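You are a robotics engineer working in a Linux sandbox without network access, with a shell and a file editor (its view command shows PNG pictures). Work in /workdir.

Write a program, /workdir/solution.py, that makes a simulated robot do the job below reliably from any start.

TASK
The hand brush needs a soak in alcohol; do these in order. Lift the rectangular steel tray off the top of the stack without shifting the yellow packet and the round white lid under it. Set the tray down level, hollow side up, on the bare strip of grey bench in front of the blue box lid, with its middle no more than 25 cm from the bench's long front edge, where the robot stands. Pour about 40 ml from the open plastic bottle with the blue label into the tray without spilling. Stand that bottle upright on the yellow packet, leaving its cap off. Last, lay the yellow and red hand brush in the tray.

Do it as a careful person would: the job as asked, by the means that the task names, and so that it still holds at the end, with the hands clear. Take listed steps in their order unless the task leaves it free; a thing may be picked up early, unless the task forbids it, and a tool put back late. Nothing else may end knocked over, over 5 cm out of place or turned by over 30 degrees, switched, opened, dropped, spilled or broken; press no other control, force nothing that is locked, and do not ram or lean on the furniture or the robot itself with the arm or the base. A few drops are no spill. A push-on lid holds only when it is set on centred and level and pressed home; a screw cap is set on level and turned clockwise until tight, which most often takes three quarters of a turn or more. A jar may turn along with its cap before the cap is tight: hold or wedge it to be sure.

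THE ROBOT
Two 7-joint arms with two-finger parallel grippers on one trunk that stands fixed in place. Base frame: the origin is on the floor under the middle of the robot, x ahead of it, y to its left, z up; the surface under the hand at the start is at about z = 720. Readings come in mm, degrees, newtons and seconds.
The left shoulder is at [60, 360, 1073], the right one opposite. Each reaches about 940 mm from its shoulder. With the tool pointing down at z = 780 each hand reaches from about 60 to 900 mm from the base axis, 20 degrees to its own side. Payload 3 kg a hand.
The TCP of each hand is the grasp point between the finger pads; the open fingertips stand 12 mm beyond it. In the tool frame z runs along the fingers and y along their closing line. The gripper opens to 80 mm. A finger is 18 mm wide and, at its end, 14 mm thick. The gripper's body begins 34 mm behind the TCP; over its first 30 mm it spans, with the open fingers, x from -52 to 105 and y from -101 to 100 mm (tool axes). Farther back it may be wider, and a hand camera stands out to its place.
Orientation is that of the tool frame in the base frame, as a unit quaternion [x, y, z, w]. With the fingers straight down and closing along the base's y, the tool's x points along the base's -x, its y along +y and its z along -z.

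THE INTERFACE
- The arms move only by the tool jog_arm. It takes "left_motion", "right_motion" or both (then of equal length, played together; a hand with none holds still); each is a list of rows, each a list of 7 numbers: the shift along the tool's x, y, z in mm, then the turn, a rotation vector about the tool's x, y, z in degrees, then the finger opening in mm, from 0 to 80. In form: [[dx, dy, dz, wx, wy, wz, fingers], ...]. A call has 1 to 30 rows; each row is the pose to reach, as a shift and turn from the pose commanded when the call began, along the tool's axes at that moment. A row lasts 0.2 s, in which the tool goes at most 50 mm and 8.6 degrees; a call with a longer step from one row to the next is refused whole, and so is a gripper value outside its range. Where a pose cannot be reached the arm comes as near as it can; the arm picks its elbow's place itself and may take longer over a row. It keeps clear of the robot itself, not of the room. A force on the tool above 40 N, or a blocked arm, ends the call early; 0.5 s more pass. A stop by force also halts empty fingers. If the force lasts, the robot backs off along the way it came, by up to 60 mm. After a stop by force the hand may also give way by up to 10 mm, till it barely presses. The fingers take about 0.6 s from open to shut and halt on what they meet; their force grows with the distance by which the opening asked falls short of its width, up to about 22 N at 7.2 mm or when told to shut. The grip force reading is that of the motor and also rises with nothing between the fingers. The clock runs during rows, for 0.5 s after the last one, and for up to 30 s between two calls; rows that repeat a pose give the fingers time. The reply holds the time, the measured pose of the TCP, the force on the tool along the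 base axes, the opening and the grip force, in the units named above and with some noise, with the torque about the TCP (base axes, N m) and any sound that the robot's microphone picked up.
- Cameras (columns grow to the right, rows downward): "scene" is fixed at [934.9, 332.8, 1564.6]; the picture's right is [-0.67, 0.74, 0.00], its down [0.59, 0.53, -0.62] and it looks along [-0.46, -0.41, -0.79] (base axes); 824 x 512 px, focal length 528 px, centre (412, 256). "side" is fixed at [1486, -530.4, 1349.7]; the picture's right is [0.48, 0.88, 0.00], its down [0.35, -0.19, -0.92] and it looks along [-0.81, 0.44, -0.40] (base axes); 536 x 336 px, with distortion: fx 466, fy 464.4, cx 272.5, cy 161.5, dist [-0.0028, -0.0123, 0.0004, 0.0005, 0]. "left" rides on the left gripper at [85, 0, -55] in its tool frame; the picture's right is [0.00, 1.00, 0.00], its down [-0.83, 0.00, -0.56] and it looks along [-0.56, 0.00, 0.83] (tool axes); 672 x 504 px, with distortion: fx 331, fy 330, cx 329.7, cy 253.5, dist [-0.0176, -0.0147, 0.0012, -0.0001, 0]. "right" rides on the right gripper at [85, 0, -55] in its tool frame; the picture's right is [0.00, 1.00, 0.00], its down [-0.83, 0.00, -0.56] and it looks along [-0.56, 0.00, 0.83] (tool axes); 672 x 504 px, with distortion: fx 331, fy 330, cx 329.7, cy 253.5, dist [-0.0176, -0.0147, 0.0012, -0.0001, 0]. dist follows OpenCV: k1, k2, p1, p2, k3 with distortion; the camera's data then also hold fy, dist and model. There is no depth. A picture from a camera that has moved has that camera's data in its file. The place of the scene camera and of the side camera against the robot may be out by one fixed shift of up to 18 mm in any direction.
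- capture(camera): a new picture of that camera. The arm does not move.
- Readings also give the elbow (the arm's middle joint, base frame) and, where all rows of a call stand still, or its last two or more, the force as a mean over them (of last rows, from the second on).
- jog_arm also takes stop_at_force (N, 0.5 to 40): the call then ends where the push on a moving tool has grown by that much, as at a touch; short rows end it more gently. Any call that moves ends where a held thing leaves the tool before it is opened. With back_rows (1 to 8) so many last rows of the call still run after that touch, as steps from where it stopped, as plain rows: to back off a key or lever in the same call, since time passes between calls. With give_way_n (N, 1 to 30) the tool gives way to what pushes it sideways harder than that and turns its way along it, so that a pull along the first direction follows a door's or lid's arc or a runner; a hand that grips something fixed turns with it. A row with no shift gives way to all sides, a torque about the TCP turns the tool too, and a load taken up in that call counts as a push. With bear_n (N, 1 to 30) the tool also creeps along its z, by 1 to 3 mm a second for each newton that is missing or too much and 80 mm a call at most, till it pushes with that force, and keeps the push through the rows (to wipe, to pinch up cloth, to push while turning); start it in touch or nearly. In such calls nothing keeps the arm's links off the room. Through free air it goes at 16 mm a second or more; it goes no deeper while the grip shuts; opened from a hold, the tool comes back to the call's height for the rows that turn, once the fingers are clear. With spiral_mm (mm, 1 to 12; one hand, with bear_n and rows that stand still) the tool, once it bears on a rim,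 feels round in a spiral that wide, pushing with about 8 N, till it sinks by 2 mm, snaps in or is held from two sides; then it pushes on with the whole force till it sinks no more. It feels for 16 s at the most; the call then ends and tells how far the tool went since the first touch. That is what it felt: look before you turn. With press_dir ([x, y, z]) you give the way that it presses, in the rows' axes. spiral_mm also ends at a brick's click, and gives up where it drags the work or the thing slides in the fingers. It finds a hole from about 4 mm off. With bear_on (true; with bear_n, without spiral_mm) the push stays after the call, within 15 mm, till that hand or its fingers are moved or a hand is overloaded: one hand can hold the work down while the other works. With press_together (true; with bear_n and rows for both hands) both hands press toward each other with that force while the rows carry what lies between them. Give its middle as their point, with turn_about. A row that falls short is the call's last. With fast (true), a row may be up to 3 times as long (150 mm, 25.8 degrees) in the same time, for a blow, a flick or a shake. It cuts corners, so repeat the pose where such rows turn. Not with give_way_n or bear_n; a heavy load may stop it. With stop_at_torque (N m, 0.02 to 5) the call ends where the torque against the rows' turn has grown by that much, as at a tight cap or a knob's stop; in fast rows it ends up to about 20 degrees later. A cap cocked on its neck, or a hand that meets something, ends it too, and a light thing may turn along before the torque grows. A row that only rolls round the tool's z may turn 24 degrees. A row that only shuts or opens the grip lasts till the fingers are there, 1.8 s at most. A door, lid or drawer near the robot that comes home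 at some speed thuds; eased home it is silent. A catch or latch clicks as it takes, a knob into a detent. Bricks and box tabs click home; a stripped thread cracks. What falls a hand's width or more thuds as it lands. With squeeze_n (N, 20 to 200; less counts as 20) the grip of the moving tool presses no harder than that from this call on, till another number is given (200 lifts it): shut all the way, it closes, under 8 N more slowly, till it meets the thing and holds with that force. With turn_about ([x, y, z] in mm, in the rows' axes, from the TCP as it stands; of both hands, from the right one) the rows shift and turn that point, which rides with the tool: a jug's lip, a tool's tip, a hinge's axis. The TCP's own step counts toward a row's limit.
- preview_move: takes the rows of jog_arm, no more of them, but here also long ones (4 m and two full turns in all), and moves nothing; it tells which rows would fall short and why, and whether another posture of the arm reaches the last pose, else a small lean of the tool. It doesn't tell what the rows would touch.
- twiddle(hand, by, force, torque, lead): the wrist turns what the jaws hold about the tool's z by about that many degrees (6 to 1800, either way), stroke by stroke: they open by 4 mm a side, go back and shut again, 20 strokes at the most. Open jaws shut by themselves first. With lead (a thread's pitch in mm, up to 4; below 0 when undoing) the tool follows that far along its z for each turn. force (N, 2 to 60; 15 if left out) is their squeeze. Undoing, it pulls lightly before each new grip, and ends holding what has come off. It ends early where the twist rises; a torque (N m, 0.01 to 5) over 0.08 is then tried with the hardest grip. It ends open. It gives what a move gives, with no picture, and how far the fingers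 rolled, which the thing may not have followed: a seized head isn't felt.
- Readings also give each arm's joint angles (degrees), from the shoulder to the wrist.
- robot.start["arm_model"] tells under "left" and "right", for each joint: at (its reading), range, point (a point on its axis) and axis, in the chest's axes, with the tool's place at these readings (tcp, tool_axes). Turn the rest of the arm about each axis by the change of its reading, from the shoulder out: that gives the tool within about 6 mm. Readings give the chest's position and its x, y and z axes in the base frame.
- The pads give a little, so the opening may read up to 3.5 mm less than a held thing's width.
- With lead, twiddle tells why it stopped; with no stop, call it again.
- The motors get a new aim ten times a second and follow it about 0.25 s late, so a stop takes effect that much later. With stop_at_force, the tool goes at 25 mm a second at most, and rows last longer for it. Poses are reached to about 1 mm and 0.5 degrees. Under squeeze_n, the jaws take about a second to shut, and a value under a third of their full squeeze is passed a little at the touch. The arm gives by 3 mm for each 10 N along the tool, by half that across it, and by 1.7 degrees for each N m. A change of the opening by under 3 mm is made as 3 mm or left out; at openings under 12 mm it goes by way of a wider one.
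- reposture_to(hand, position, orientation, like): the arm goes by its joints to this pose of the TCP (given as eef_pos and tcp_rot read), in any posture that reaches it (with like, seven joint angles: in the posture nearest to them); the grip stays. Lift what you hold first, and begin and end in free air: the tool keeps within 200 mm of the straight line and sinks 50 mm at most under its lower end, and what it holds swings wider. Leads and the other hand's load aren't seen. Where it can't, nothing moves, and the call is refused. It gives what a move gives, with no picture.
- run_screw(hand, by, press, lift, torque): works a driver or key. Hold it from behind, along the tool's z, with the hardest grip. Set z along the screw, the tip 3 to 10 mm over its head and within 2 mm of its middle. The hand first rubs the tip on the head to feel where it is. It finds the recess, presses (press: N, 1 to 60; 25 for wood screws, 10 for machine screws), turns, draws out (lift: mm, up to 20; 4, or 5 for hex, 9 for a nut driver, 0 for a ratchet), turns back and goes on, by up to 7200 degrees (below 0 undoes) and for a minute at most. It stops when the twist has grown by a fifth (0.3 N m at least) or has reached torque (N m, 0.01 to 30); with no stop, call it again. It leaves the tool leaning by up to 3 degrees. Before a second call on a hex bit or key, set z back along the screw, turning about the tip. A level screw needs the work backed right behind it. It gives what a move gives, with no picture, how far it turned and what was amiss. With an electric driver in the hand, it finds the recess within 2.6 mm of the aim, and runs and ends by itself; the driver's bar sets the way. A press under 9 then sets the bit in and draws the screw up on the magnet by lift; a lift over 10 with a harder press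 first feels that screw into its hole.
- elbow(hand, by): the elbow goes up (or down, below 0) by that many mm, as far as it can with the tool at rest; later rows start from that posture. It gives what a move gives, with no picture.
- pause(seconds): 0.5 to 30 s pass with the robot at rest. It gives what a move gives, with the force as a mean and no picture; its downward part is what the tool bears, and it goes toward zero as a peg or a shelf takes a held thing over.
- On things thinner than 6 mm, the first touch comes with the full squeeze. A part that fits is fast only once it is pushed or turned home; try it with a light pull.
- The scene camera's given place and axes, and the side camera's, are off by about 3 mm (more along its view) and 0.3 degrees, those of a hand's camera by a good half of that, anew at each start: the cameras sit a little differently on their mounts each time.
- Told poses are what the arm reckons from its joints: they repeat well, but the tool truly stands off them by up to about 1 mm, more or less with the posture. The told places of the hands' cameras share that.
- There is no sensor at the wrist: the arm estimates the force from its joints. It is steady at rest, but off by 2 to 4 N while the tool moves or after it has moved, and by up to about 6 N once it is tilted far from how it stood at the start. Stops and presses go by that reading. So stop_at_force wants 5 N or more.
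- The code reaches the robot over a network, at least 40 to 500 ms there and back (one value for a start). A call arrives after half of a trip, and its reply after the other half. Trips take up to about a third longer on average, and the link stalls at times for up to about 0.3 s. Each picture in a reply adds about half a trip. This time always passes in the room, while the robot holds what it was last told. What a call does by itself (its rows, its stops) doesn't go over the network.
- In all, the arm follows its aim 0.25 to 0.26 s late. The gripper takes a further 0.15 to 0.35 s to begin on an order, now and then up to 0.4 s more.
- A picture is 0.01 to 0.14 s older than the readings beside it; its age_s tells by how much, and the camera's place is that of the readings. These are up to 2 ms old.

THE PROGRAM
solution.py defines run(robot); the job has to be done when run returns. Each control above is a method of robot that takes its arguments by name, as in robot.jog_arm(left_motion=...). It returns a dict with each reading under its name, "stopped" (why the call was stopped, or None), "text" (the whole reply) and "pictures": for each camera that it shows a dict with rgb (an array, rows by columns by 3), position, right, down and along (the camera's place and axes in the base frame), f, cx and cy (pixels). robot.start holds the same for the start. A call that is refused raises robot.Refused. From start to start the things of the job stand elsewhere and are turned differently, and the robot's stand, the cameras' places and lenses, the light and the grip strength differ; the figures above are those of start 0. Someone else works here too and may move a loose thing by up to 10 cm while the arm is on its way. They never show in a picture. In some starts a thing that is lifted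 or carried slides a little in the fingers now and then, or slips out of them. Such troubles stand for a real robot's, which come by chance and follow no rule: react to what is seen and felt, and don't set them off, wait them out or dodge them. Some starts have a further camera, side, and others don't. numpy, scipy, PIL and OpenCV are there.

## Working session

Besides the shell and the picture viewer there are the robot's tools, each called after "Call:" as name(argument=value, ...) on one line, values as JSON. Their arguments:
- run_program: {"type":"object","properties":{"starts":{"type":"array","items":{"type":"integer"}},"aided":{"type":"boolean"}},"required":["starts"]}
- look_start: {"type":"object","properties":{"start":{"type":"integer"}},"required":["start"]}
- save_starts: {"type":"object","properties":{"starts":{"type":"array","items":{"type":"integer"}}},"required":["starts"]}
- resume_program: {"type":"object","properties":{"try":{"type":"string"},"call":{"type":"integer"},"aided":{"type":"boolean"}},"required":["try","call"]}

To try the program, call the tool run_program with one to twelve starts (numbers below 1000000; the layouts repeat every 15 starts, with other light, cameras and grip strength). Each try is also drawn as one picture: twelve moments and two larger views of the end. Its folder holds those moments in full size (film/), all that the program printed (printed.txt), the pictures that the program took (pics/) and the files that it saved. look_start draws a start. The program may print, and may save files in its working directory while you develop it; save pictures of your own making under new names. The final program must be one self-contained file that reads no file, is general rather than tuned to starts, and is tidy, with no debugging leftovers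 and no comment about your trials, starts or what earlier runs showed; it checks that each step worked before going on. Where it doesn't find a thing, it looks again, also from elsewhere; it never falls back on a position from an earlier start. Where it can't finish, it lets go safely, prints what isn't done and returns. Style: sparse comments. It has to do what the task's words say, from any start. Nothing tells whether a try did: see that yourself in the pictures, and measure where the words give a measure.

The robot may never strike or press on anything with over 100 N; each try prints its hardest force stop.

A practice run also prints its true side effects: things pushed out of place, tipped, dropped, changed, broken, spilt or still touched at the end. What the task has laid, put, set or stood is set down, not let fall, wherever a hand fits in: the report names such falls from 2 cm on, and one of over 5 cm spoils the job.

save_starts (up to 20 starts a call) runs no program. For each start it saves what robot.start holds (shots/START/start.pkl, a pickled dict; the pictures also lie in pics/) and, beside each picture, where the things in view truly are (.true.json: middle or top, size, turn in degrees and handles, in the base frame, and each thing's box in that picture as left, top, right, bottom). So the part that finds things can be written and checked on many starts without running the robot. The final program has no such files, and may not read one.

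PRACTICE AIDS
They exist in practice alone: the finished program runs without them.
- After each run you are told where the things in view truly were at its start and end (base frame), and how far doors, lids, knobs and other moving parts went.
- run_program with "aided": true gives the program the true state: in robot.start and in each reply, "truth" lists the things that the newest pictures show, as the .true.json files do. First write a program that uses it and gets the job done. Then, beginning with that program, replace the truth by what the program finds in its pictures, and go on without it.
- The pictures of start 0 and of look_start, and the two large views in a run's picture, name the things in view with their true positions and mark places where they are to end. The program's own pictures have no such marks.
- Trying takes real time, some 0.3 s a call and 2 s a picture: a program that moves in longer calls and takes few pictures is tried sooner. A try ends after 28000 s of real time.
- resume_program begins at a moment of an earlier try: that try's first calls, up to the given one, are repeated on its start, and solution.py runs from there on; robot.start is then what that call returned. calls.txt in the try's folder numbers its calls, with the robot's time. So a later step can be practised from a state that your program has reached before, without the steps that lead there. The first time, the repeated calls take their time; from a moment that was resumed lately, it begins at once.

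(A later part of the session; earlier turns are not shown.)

Call:
run_program(starts=[135,136,137,138,139,140,141,142,143,144,145,146])

```text
start 135: the program ran to its end; ended at 159 s after 118 calls; force stops 0; side effects: none; picture: runs/050_start135/film.png
truly, at the start (base frame, mm): steel dish for used swabs middle [380.0, 0.0, 771.0], turned -90.0 degrees; bench front top [378.0, 170.0, 720.0], turned -90.0 degrees; alcohol refill bottle middle [275.0, -195.0, 795.0], turned 88.0 degrees; yellow taped packet middle [380.0, 0.0, 747.0], turned -90.0 degrees; yellow hand brush middle [820.0, 62.0, 732.0], turned -73.0 degrees; blue screw cap middle [500.0, -250.0, 728.0], turned -90.0 degrees; black right sandal middle [716.0, 259.0, 760.0], turned 136.0 degrees; white wipe middle [775.0, -91.0, 750.0], its own corners [[769.0, -13.0, 747.0], [708.0, -155.0, 721.0], [822.0, -179.0, 720.0], [794.0, -19.0, 744.0]], 58% lying open; white pail lid middle [380.0, 0.0, 726.0], turned -90.0 degrees; pale blue toothbrush middle [715.0, 91.0, 727.0], turned 95.0 degrees; cream brush cup middle [610.0, -570.0, 768.0], turned -90.0 degrees; yellow tape roll middle [780.0, -48.0, 735.0], turned -50.0 degrees
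truly, at the end (base frame, mm): steel dish for used swabs middle [402.0, 214.0, 729.0], turned -90.0 degrees; bench front top [378.0, 170.0, 720.0], turned -90.0 degrees; alcohol refill bottle middle [377.0, -1.0, 837.0], turned 85.0 degrees; yellow taped packet middle [380.0, 0.0, 747.0], turned -90.0 degrees; yellow hand brush middle [401.0, 236.0, 738.0], turned -91.0 degrees; blue screw cap middle [500.0, -250.0, 728.0], turned -90.0 degrees; cream brush cup middle [610.0, -570.0, 768.0], turned -90.0 degrees; black right sandal middle [716.0, 259.0, 760.0], turned 136.0 degrees
truly, parts that move: steel pump dish slides from 0 (shut) to 6 (open) mm: -0 at the start, -0 to -0 on the way, -0 at the end
Poured about 40 ml.
All steps are done.

start 136: the program ran to its end; ended at 194 s after 104 calls; force stops 0; side effects: none; picture: runs/050_start136/film.png
truly, at the start (base frame, mm): steel dish for used swabs middle [430.0, 50.0, 771.0], turned -90.0 degrees; bench front top [428.0, 220.0, 720.0], turned -90.0 degrees; alcohol refill bottle middle [386.0, -75.0, 795.0], turned -88.0 degrees; yellow taped packet middle [430.0, 50.0, 747.0], turned -90.0 degrees; yellow hand brush middle [870.0, 112.0, 732.0], turned -73.0 degrees; blue screw cap middle [550.0, -200.0, 728.0], turned -90.0 degrees; black right sandal middle [766.0, 310.0, 760.0], turned 136.0 degrees; white pail lid middle [430.0, 50.0, 726.0], turned -90.0 degrees; pale blue toothbrush middle [765.0, 141.0, 727.0], turned 95.0 degrees; cotton swab middle [918.0, 439.0, 747.0], turned -74.0 degrees; cotton swab middle [915.0, 446.0, 743.0], turned -99.0 degrees; cotton swab middle [917.0, 434.0, 741.0], turned -66.0 degrees; cotton swab middle [920.0, 444.0, 743.0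], turned -98.0 degrees
truly, at the end (base frame, mm): steel dish for used swabs middle [454.0, 263.0, 729.0], turned -89.0 degrees; bench front top [428.0, 220.0, 720.0], turned -90.0 degrees; alcohol refill bottle middle [428.0, 50.0, 837.0], turned -78.0 degrees; yellow taped packet middle [430.0, 50.0, 747.0], turned -90.0 degrees; yellow hand brush middle [453.0, 287.0, 738.0], turned -90.0 degrees; blue screw cap middle [550.0, -200.0, 728.0], turned -90.0 degrees; cream brush cup middle [660.0, -520.0, 768.0], turned -90.0 degrees; black right sandal middle [766.0, 310.0, 760.0], turned 136.0 degrees
truly, parts that move: steel pump dish slides from 0 (shut) to 6 (open) mm: -0 at the start, -0 to -0 on the way, -0 at the end
Poured about 43 ml.
All steps are done.

start 137: the program ran to its end; ended at 169 s after 104 calls; force stops 0; side effects: none; picture: runs/050_start137/film.png
truly, at the start (base frame, mm): steel dish for used swabs middle [430.0, 50.0, 771.0], turned -90.0 degrees; bench front top [428.0, 220.0, 720.0], turned -90.0 degrees; alcohol refill bottle middle [393.0, -254.0, 795.0], turned 8.0 degrees; yellow taped packet middle [430.0, 50.0, 747.0], turned -90.0 degrees; yellow hand brush middle [870.0, 112.0, 732.0], turned -73.0 degrees; blue screw cap middle [550.0, -200.0, 728.0], turned -90.0 degrees; white wipe middle [825.0, -41.0, 750.0], its own corners [[820.0, 37.0, 747.0], [758.0, -105.0, 721.0], [872.0, -129.0, 720.0], [844.0, 31.0, 744.0]], 58% lying open; white pail lid middle [430.0, 50.0, 726.0], turned -90.0 degrees; yellow tape roll middle [830.0, 2.0, 735.0], turned -50.0 degrees; cream brush cup middle [660.0, -520.0, 768.0], turned -90.0 degrees; black right sandal middle [766.0, 310.0, 760.0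], turned 136.0 degrees
truly, at the end (base frame, mm): steel dish for used swabs middle [455.0, 265.0, 729.0], turned -90.0 degrees; bench front top [428.0, 220.0, 720.0], turned -90.0 degrees; alcohol refill bottle middle [427.0, 49.0, 837.0], turned 20.0 degrees; yellow taped packet middle [430.0, 50.0, 747.0], turned -90.0 degrees; yellow hand brush middle [454.0, 285.0, 738.0], turned -90.0 degrees; blue screw cap middle [550.0, -200.0, 728.0], turned -90.0 degrees; cream brush cup middle [660.0, -520.0, 768.0], turned -90.0 degrees; black right sandal middle [766.0, 310.0, 760.0], turned 136.0 degrees
truly, parts that move: steel pump dish slides from 0 (shut) to 6 (open) mm: -0 at the start, -0 to -0 on the way, -0 at the end
Poured about 39 ml.
All steps are done.

start 138: the program ran to its end; ended at 144 s after 105 calls; force stops 0; side effects: none; picture: runs/050_start138/film.png
truly, at the start (base frame, mm): steel dish for used swabs middle [380.0, 0.0, 771.0], turned -90.0 degrees; bench front top [378.0, 170.0, 720.0], turned -90.0 degrees; alcohol refill bottle middle [483.0, -346.0, 795.0], turned -1.0 degrees; yellow taped packet middle [380.0, 0.0, 747.0], turned -90.0 degrees; yellow hand brush middle [820.0, 62.0, 732.0], turned -73.0 degrees; blue screw cap middle [500.0, -250.0, 728.0], turned -90.0 degrees; white wipe middle [775.0, -91.0, 750.0], its own corners [[769.0, -13.0, 747.0], [708.0, -155.0, 721.0], [822.0, -179.0, 720.0], [794.0, -19.0, 744.0]], 58% lying open; white pail lid middle [380.0, 0.0, 726.0], turned -90.0 degrees; black right sandal middle [716.0, 259.0, 760.0], turned 136.0 degrees; cream brush cup middle [610.0, -570.0, 768.0], turned -90.0 degrees; yellow tape roll middle [780.0, -48.0, 735.0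], turned -50.0 degrees
truly, at the end (base frame, mm): steel dish for used swabs middle [405.0, 216.0, 729.0], turned -90.0 degrees; bench front top [378.0, 170.0, 720.0], turned -90.0 degrees; alcohol refill bottle middle [380.0, 0.0, 837.0], turned 37.0 degrees; yellow taped packet middle [380.0, 0.0, 747.0], turned -90.0 degrees; yellow hand brush middle [406.0, 238.0, 738.0], turned -91.0 degrees; blue screw cap middle [500.0, -250.0, 728.0], turned -90.0 degrees; cream brush cup middle [610.0, -570.0, 768.0], turned -90.0 degrees; black right sandal middle [716.0, 259.0, 760.0], turned 136.0 degrees
truly, parts that move: steel pump dish slides from 0 (shut) to 6 (open) mm: -0 at the start, -0 to -0 on the way, -0 at the end
Poured about 41 ml.
All steps are done.

start 139: the program ran to its end; ended at 169 s after 124 calls; force stops 0; side effects: none; picture: runs/050_start139/film.png
truly, at the start (base frame, mm): steel dish for used swabs middle [380.0, 50.0, 771.0], turned -90.0 degrees; bench front top [378.0, 220.0, 720.0], turned -90.0 degrees; alcohol refill bottle middle [420.0, -232.0, 795.0], turned 78.0 degrees; yellow taped packet middle [380.0, 50.0, 747.0], turned -90.0 degrees; yellow hand brush middle [820.0, 112.0, 732.0], turned -73.0 degrees; blue screw cap middle [500.0, -200.0, 728.0], turned -90.0 degrees; white wipe middle [775.0, -41.0, 750.0], its own corners [[770.0, 37.0, 747.0], [708.0, -105.0, 721.0], [822.0, -129.0, 720.0], [794.0, 31.0, 744.0]], 58% lying open; black right sandal middle [716.0, 309.0, 760.0], turned 136.0 degrees; white pail lid middle [380.0, 50.0, 726.0], turned -90.0 degrees; yellow tape roll middle [780.0, 2.0, 735.0], turned -50.0 degrees; pale blue toothbrush middle [715.0, 141.0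, 727.0], turned 95.0 degrees
truly, at the end (base frame, mm): steel dish for used swabs middle [405.0, 265.0, 729.0], turned -90.0 degrees; bench front top [378.0, 220.0, 720.0], turned -90.0 degrees; alcohol refill bottle middle [377.0, 45.0, 837.0], turned 104.0 degrees; yellow taped packet middle [380.0, 50.0, 747.0], turned -90.0 degrees; yellow hand brush middle [403.0, 287.0, 738.0], turned -91.0 degrees; blue screw cap middle [500.0, -200.0, 728.0], turned -90.0 degrees; cream brush cup middle [610.0, -520.0, 768.0], turned -90.0 degrees; black right sandal middle [716.0, 309.0, 760.0], turned 136.0 degrees
truly, parts that move: steel pump dish slides from 0 (shut) to 6 (open) mm: -0 at the start, -0 to -0 on the way, -0 at the end
Poured about 44 ml.
All steps are done.

start 140: the program ran to its end; ended at 160 s after 104 calls; force stops 0; side effects: none; picture: runs/050_start140/film.png
truly, at the start (base frame, mm): steel dish for used swabs middle [380.0, 0.0, 771.0], turned -90.0 degrees; bench front top [378.0, 170.0, 720.0], turned -90.0 degrees; alcohol refill bottle middle [402.0, -351.0, 795.0], turned 105.0 degrees; yellow taped packet middle [380.0, 0.0, 747.0], turned -90.0 degrees; yellow hand brush middle [820.0, 62.0, 732.0], turned -73.0 degrees; blue screw cap middle [500.0, -250.0, 728.0], turned -90.0 degrees; black right sandal middle [716.0, 259.0, 760.0], turned 136.0 degrees; white wipe middle [775.0, -91.0, 750.0], its own corners [[769.0, -13.0, 747.0], [708.0, -155.0, 721.0], [822.0, -179.0, 720.0], [794.0, -19.0, 744.0]], 58% lying open; pale blue toothbrush middle [715.0, 91.0, 727.0], turned 95.0 degrees; white pail lid middle [380.0, 0.0, 726.0], turned -90.0 degrees; yellow tape roll middle [780.0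, -48.0, 735.0], turned -50.0 degrees
truly, at the end (base frame, mm): steel dish for used swabs middle [407.0, 216.0, 729.0], turned -90.0 degrees; bench front top [378.0, 170.0, 720.0], turned -90.0 degrees; alcohol refill bottle middle [379.0, -3.0, 837.0], turned 125.0 degrees; yellow taped packet middle [380.0, 0.0, 747.0], turned -90.0 degrees; yellow hand brush middle [408.0, 239.0, 738.0], turned -90.0 degrees; blue screw cap middle [500.0, -250.0, 728.0], turned -90.0 degrees; cream brush cup middle [610.0, -570.0, 768.0], turned -90.0 degrees; black right sandal middle [716.0, 259.0, 760.0], turned 136.0 degrees
truly, parts that move: steel pump dish slides from 0 (shut) to 6 (open) mm: -0 at the start, -0 to -0 on the way, -0 at the end
Poured about 39 ml.
All steps are done.

start 141: the program ran to its end; ended at 154 s after 118 calls; force stops 0; side effects: none; picture: runs/050_start141/film.png
truly, at the start (base frame, mm): steel dish for used swabs middle [380.0, 0.0, 771.0], turned -90.0 degrees; bench front top [378.0, 170.0, 720.0], turned -90.0 degrees; alcohol refill bottle middle [362.0, -130.0, 795.0], turned 14.0 degrees; yellow taped packet middle [380.0, 0.0, 747.0], turned -90.0 degrees; yellow hand brush middle [820.0, 62.0, 732.0], turned -73.0 degrees; blue screw cap middle [500.0, -250.0, 728.0], turned -90.0 degrees; black right sandal middle [716.0, 259.0, 760.0], turned 136.0 degrees; white pail lid middle [380.0, 0.0, 726.0], turned -90.0 degrees; pale blue toothbrush middle [715.0, 91.0, 727.0], turned 95.0 degrees
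truly, at the end (base frame, mm): steel dish for used swabs middle [407.0, 215.0, 729.0], turned -90.0 degrees; bench front top [378.0, 170.0, 720.0], turned -90.0 degrees; alcohol refill bottle middle [380.0, -2.0, 837.0], turned 29.0 degrees; yellow taped packet middle [380.0, 0.0, 747.0], turned -90.0 degrees; yellow hand brush middle [405.0, 237.0, 738.0], turned -90.0 degrees; blue screw cap middle [500.0, -250.0, 728.0], turned -90.0 degrees; cream brush cup middle [610.0, -570.0, 768.0], turned -90.0 degrees; black right sandal middle [716.0, 259.0, 760.0], turned 136.0 degrees
truly, parts that move: steel pump dish slides from 0 (shut) to 6 (open) mm: -0 at the start, -0 to -0 on the way, -0 at the end
Poured about 37 ml.
All steps are done.

start 142: the program ran to its end; ended at 182 s after 106 calls; force stops 0; side effects: none; picture: runs/050_start142/film.png
truly, at the start (base frame, mm): steel dish for used swabs middle [380.0, 0.0, 771.0], turned -90.0 degrees; bench front top [378.0, 170.0, 720.0], turned -90.0 degrees; alcohol refill bottle middle [504.0, -39.0, 795.0], turned -101.0 degrees; yellow taped packet middle [380.0, 0.0, 747.0], turned -90.0 degrees; yellow hand brush middle [820.0, 62.0, 732.0], turned -73.0 degrees; white wipe middle [775.0, -91.0, 750.0], its own corners [[770.0, -13.0, 747.0], [708.0, -155.0, 721.0], [822.0, -179.0, 720.0], [794.0, -19.0, 744.0]], 58% lying open; blue screw cap middle [500.0, -250.0, 728.0], turned -90.0 degrees; yellow tape roll middle [780.0, -48.0, 735.0], turned -50.0 degrees; black right sandal middle [716.0, 260.0, 760.0], turned 136.0 degrees; pale blue toothbrush middle [715.0, 91.0, 727.0], turned 95.0 degrees; white pail lid middle [380.0, 0.0, 726.0], turned -90.0 degrees
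truly, at the end (base frame, mm): steel dish for used swabs middle [403.0, 215.0, 729.0], turned -90.0 degrees; bench front top [378.0, 170.0, 720.0], turned -90.0 degrees; alcohol refill bottle middle [380.0, -4.0, 837.0], turned -56.0 degrees; yellow taped packet middle [380.0, 0.0, 747.0], turned -90.0 degrees; yellow hand brush middle [403.0, 240.0, 738.0], turned -92.0 degrees; blue screw cap middle [500.0, -250.0, 728.0], turned -90.0 degrees; cream brush cup middle [610.0, -570.0, 768.0], turned -90.0 degrees; black right sandal middle [716.0, 260.0, 760.0], turned 136.0 degrees
truly, parts that move: steel pump dish slides from 0 (shut) to 6 (open) mm: -0 at the start, -0 to -0 on the way, -0 at the end
Poured about 38 ml.
All steps are done.

start 143: the program ran to its end; ended at 141 s after 104 calls; force stops 0; side effects: none; picture: runs/050_start143/film.png
truly, at the start (base frame, mm): steel dish for used swabs middle [430.0, 50.0, 771.0], turned -90.0 degrees; bench front top [428.0, 220.0, 720.0], turned -90.0 degrees; alcohol refill bottle middle [383.0, -257.0, 795.0], turned 8.0 degrees; yellow taped packet middle [430.0, 50.0, 747.0], turned -90.0 degrees; yellow hand brush middle [870.0, 112.0, 732.0], turned -73.0 degrees; blue screw cap middle [550.0, -200.0, 728.0], turned -90.0 degrees; black right sandal middle [766.0, 310.0, 760.0], turned 136.0 degrees; pale blue toothbrush middle [765.0, 141.0, 727.0], turned 95.0 degrees; white pail lid middle [430.0, 50.0, 726.0], turned -90.0 degrees; steel pump dish middle [980.0, 292.0, 815.0], slid to -0.0 (shut 0.0, open 6.0); steel pump collar middle [980.0, 292.0, 768.0], turned -81.0 degrees; white wipe middle [825.0, -41.0, 750.0], its own corners [[820.0, 37.0, 747.0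], [758.0, -105.0, 721.0], [872.0, -129.0, 720.0], [844.0, 31.0, 744.0]], 58% lying open; yellow tape roll middle [830.0, 2.0, 735.0], turned -50.0 degrees; cotton swab middle [918.0, 439.0, 747.0], turned -74.0 degrees; cotton swab middle [917.0, 434.0, 741.0], turned -66.0 degrees; cotton swab middle [915.0, 446.0, 743.0], turned -99.0 degrees
truly, at the end (base frame, mm): steel dish for used swabs middle [455.0, 265.0, 729.0], turned -90.0 degrees; bench front top [428.0, 220.0, 720.0], turned -90.0 degrees; alcohol refill bottle middle [430.0, 48.0, 837.0], turned 18.0 degrees; yellow taped packet middle [430.0, 50.0, 747.0], turned -90.0 degrees; yellow hand brush middle [453.0, 289.0, 738.0], turned -91.0 degrees; blue screw cap middle [550.0, -200.0, 728.0], turned -90.0 degrees; cream brush cup middle [660.0, -520.0, 768.0], turned -90.0 degrees; black right sandal middle [766.0, 310.0, 760.0], turned 136.0 degrees
truly, parts that move: steel pump dish slides from 0 (shut) to 6 (open) mm: -0 at the start, -0 to -0 on the way, -0 at the end
Poured about 42 ml.
All steps are done.

start 144: the program ran to its end; ended at 161 s after 104 calls; force stops 0; side effects: none; picture: runs/050_start144/film.png
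truly, at the start (base frame, mm): steel dish for used swabs middle [430.0, 50.0, 771.0], turned -90.0 degrees; bench front top [428.0, 220.0, 720.0], turned -90.0 degrees; alcohol refill bottle middle [387.0, -306.0, 795.0], turned 5.0 degrees; yellow taped packet middle [430.0, 50.0, 747.0], turned -90.0 degrees; yellow hand brush middle [870.0, 112.0, 732.0], turned -73.0 degrees; white pail lid middle [430.0, 50.0, 726.0], turned -90.0 degrees; blue screw cap middle [550.0, -200.0, 728.0], turned -90.0 degrees; black right sandal middle [766.0, 309.0, 760.0], turned 136.0 degrees; pale blue toothbrush middle [765.0, 141.0, 727.0], turned 95.0 degrees; cream brush cup middle [660.0, -520.0, 768.0], turned -90.0 degrees; white wipe middle [825.0, -41.0, 750.0], its own corners [[820.0, 37.0, 747.0], [758.0, -105.0, 721.0], [872.0, -129.0, 720.0], [844.0, 31.0, 744.0]], 58% lying open
truly, at the end (base frame, mm): steel dish for used swabs middle [455.0, 263.0, 729.0], turned -90.0 degrees; bench front top [428.0, 220.0, 720.0], turned -90.0 degrees; alcohol refill bottle middle [428.0, 47.0, 837.0], turned 15.0 degrees; yellow taped packet middle [430.0, 50.0, 747.0], turned -90.0 degrees; yellow hand brush middle [454.0, 287.0, 738.0], turned -91.0 degrees; blue screw cap middle [550.0, -200.0, 728.0], turned -90.0 degrees; cream brush cup middle [660.0, -520.0, 768.0], turned -90.0 degrees; black right sandal middle [766.0, 309.0, 760.0], turned 136.0 degrees
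truly, parts that move: steel pump dish slides from 0 (shut) to 6 (open) mm: -0 at the start, -0 to -0 on the way, -0 at the end
Poured about 40 ml.
All steps are done.

start 145: the program ran to its end; ended at 155 s after 104 calls; force stops 0; side effects: none; picture: runs/050_start145/film.png
truly, at the start (base frame, mm): steel dish for used swabs middle [380.0, 0.0, 771.0], turned -90.0 degrees; bench front top [378.0, 170.0, 720.0], turned -90.0 degrees; alcohol refill bottle middle [469.0, -382.0, 795.0], turned -85.0 degrees; yellow taped packet middle [380.0, 0.0, 747.0], turned -90.0 degrees; yellow hand brush middle [820.0, 62.0, 732.0], turned -73.0 degrees; blue screw cap middle [500.0, -250.0, 728.0], turned -90.0 degrees; black right sandal middle [716.0, 260.0, 760.0], turned 136.0 degrees; pale blue toothbrush middle [715.0, 91.0, 727.0], turned 95.0 degrees; white pail lid middle [380.0, 0.0, 726.0], turned -90.0 degrees; cream brush cup middle [610.0, -570.0, 768.0], turned -90.0 degrees; white wipe middle [775.0, -91.0, 750.0], its own corners [[770.0, -13.0, 747.0], [708.0, -155.0, 721.0], [822.0, -179.0, 720.0], [794.0, -19.0, 744.0]], 58% lying open
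truly, at the end (base frame, mm): steel dish for used swabs middle [406.0, 215.0, 729.0], turned -90.0 degrees; bench front top [378.0, 170.0, 720.0], turned -90.0 degrees; alcohol refill bottle middle [379.0, -3.0, 837.0], turned -50.0 degrees; yellow taped packet middle [380.0, 0.0, 747.0], turned -90.0 degrees; yellow hand brush middle [406.0, 240.0, 738.0], turned -91.0 degrees; blue screw cap middle [500.0, -250.0, 728.0], turned -90.0 degrees; cream brush cup middle [610.0, -570.0, 768.0], turned -90.0 degrees; black right sandal middle [716.0, 260.0, 760.0], turned 136.0 degrees
truly, parts that move: steel pump dish slides from 0 (shut) to 6 (open) mm: -0 at the start, -0 to -0 on the way, -0 at the end
Poured about 42 ml.
All steps are done.

start 146: the program ran to its end; ended at 219 s after 176 calls; force stops 0; side effects: none; picture: runs/050_start146/film.png
truly, at the start (base frame, mm): steel dish for used swabs middle [380.0, 0.0, 771.0], turned -90.0 degrees; bench front top [378.0, 170.0, 720.0], turned -90.0 degrees; alcohol refill bottle middle [287.0, -350.0, 795.0], turned 156.0 degrees; yellow taped packet middle [380.0, 0.0, 747.0], turned -90.0 degrees; yellow hand brush middle [820.0, 62.0, 732.0], turned -73.0 degrees; black right sandal middle [716.0, 260.0, 760.0], turned 136.0 degrees; blue screw cap middle [500.0, -250.0, 728.0], turned -90.0 degrees; pale blue toothbrush middle [715.0, 91.0, 727.0], turned 95.0 degrees; white pail lid middle [380.0, 0.0, 726.0], turned -90.0 degrees; steel pump dish middle [930.0, 242.0, 815.0], slid to -0.0 (shut 0.0, open 6.0); steel pump collar middle [930.0, 242.0, 768.0], turned -81.0 degrees
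truly, at the end (base frame, mm): steel dish for used swabs middle [405.0, 214.0, 729.0], turned -90.0 degrees; bench front top [378.0, 170.0, 720.0], turned -90.0 degrees; alcohol refill bottle middle [379.0, -5.0, 837.0], turned 162.0 degrees; yellow taped packet middle [380.0, 0.0, 747.0], turned -90.0 degrees; yellow hand brush middle [404.0, 235.0, 738.0], turned -90.0 degrees; blue screw cap middle [500.0, -250.0, 728.0], turned -90.0 degrees; cream brush cup middle [610.0, -570.0, 768.0], turned -90.0 degrees; black right sandal middle [716.0, 260.0, 760.0], turned 136.0 degrees
truly, parts that move: steel pump dish slides from 0 (shut) to 6 (open) mm: -0 at the start, -0 to -0 on the way, -0 at the end
Poured about 40 ml.
All steps are done.
```

View /workdir/runs/050_start146/film.png

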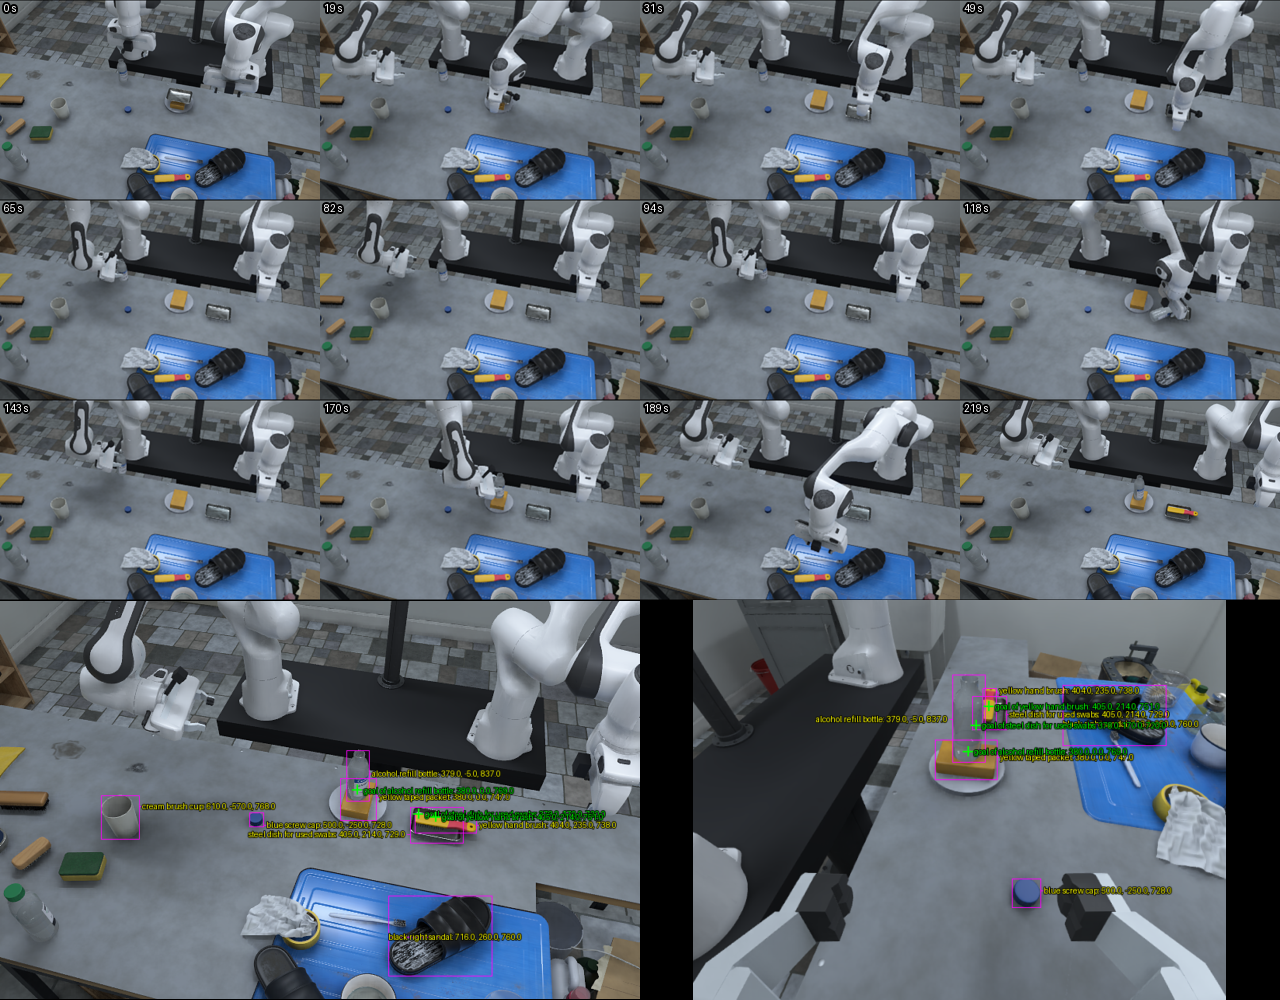

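```bash
cd /workdir; ls runs/050_start146; cut -c1-170 runs/050_start146/calls.txt | awk 'NR>25' | head -160; for s in 135 139 141; do echo == $s; grep -i "left the\|stop\|slip" runs/050_start$s/calls.txt | cut -c1-220; done
```

```text
calls.txt
film
film.png
pics
printed.txt
solution.py
26 35.0 s jog_arm
27 36.6 s jog_arm
28 36.7 s capture
29 38.3 s jog_arm
30 39.9 s jog_arm
31 42.9 s jog_arm
32 43.7 s jog_arm
33 45.4 s jog_arm
34 47.6 s jog_arm
35 48.7 s jog_arm
36 50.2 s jog_arm
37 51.6 s jog_arm
38 53.0 s jog_arm
39 54.2 s jog_arm
40 54.3 s capture
41 56.8 s jog_arm
42 58.6 s jog_arm
43 58.7 s capture
44 59.9 s jog_arm
45 60.0 s capture
46 61.2 s jog_arm
47 61.3 s capture
48 62.7 s jog_arm
49 62.8 s capture
50 65.0 s jog_arm
51 65.1 s capture
52 67.8 s jog_arm
53 68.0 s capture
54 68.1 s capture
55 69.4 s jog_arm
56 70.8 s jog_arm
57 70.8 s capture
58 71.8 s jog_arm
59 71.8 s capture
60 73.8 s jog_arm
61 73.8 s capture
62 76.2 s jog_arm
63 77.8 s jog_arm
64 79.3 s jog_arm
65 79.4 s capture
66 80.8 s jog_arm
67 80.9 s capture
68 82.1 s jog_arm
69 82.2 s capture
70 83.4 s jog_arm
71 83.5 s capture
72 84.8 s jog_arm
73 84.9 s capture
74 86.2 s jog_arm
75 86.3 s capture
76 87.7 s jog_arm
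77 87.9 s capture
78 90.2 s jog_arm
79 90.2 s capture
80 92.2 s jog_arm
81 92.4 s capture
82 92.6 s capture
83 93.9 s jog_arm
84 95.3 s jog_arm
85 95.3 s capture
86 95.5 s capture
87 102.3 s jog_arm
88 102.3 s capture
89 103.2 s jog_arm
90 105.8 s pause
91 105.9 s capture
92 106.1 s capture
93 106.3 s capture
94 110.2 s jog_arm
95 110.3 s capture
96 110.5 s capture
97 113.2 s jog_arm
98 113.2 s capture
99 115.7 s jog_arm
100 115.8 s capture
101 118.1 s jog_arm
102 118.2 s capture
103 120.3 s jog_arm
104 120.3 s capture
105 126.0 s pause
106 126.1 s capture
107 131.8 s jog_arm
108 131.9 s capture
109 133.2 s jog_arm
110 135.8 s pause
111 135.9 s capture
112 136.1 s capture
113 142.6 s jog_arm
114 142.7 s capture
115 144.6 s jog_arm
116 144.7 s capture
117 147.0 s jog_arm
118 148.6 s jog_arm
119 150.2 s jog_arm
120 150.2 s capture
121 151.7 s jog_arm
122 151.7 s capture
123 152.9 s jog_arm
124 153.0 s capture
125 154.2 s jog_arm
126 154.3 s capture
127 155.6 s jog_arm
128 155.7 s capture
129 156.8 s jog_arm
130 156.9 s capture
131 158.3 s jog_arm
132 158.3 s capture
133 160.6 s jog_arm
134 160.6 s capture
135 162.8 s jog_arm
136 163.0 s capture
137 163.1 s capture
138 164.4 s jog_arm
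139 165.8 s jog_arm
140 165.9 s capture
141 170.2 s jog_arm
142 170.3 s capture
143 170.4 s capture
144 171.3 s jog_arm
145 171.4 s capture
146 174.0 s jog_arm
147 175.6 s jog_arm
148 177.2 s jog_arm
149 177.2 s capture
150 178.7 s jog_arm
151 178.7 s capture
152 179.9 s jog_arm
153 180.0 s capture
154 183.1 s jog_arm
155 183.2 s capture
156 186.6 s reposture_to
157 186.7 s capture
158 189.5 s reposture_to
159 189.5 s capture
160 192.3 s jog_arm
161 192.3 s capture
162 193.8 s jog_arm
163 193.9 s capture
164 196.5 s jog_arm
165 198.6 s jog_arm
166 200.0 s jog_arm
167 201.5 s jog_arm
168 206.5 s jog_arm
169 208.3 s jog_arm
170 210.0 s jog_arm
171 211.5 s jog_arm
172 212.9 s jog_arm
173 215.0 s jog_arm
174 216.5 s jog_arm
175 216.5 s capture
176 219.2 s jog_arm
== 135
== 139
== 141
```

```bash
cd /workdir; for s in 135 139 141 146; do echo == $s; awk '{printf "%s", substr($4,1,1)} END{print ""}' runs/050_start$s/calls.txt; done; echo == 137;  awk '{printf "%s", substr($4,1,1)} END{print ""}' runs/050_start137/calls.txt; ls runs/050_start146/pics | head -40
```

```text
== 135
rrccrrccjccjjcjjjjjjjjjjcjjcjcjcjcjcjccjjccjcjpcccjccjcjcjcjcpcjcjpccjccjcjjjcjcjcjcrcrcjcjcjjjpjjjrcjcjcjjjjjjjjjjjcj
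== 139
rrccrrccjccjjcjjjjjjjjjjcjjcjcjcjcjcjccjjccjcjpcccjccjcjcjcjcpcjcjpcccjccjcjcjcjcpcjcjpccjccjcjjjcjcjcjcrcrcjcjcjjjjjjjjjjcj
== 141
rrccrrccjccjjcjjjjjjjjccjjcjjjjjjjjjjcjjcjcjcjcjcjccjjccjcjpcccjccjcjcjcjcpcjcjpccjccjcjjjcjcjcjcrcrcjcjcjjjjjjjjjjjcj
== 146
rrccrrccjccjjcjjjjjjjjjccjjcjjjjjjjjjjjcjjcjcjcjcjcjccjjcjcjcjjjcjcjcjcjcjcjcjcjccjjccjcjpcccjccjcjcjcjcpcjcjpccjcjcjjjcjcjcjcjcjcjcjcjccjjcjccjcjjjcjcjcjcrcrcjcjcjjjjjjjjjjjcj
== 137
rrccrrccjccjjcjjjjjjjjjjcjjcjcjcjcjcjccjjccjcjpcccjccjcjcjcjcpcjcjpccjccjcjjjcjcjcjcrcrcjcjcjjjjjjjjjjcj
000_left.json
000_left.png
000_right.json
000_right.png
000_scene.json
000_scene.png
000_side.json
000_side.png
003_left.json
003_left.png
004_right.json
004_right.png
008_left.json
008_left.png
009_right.json
009_right.png
012_left.json
012_left.png
013_right.json
013_right.png
016_left.json
016_left.png
029_left.json
029_left.png
030_right.json
030_right.png
034_left.json
034_left.png
049_left.json
049_left.png
052_right.json
052_right.png
055_right.json
055_right.png
057_right.json
057_right.png
059_right.json
059_right.png
062_right.json
062_right.png
```

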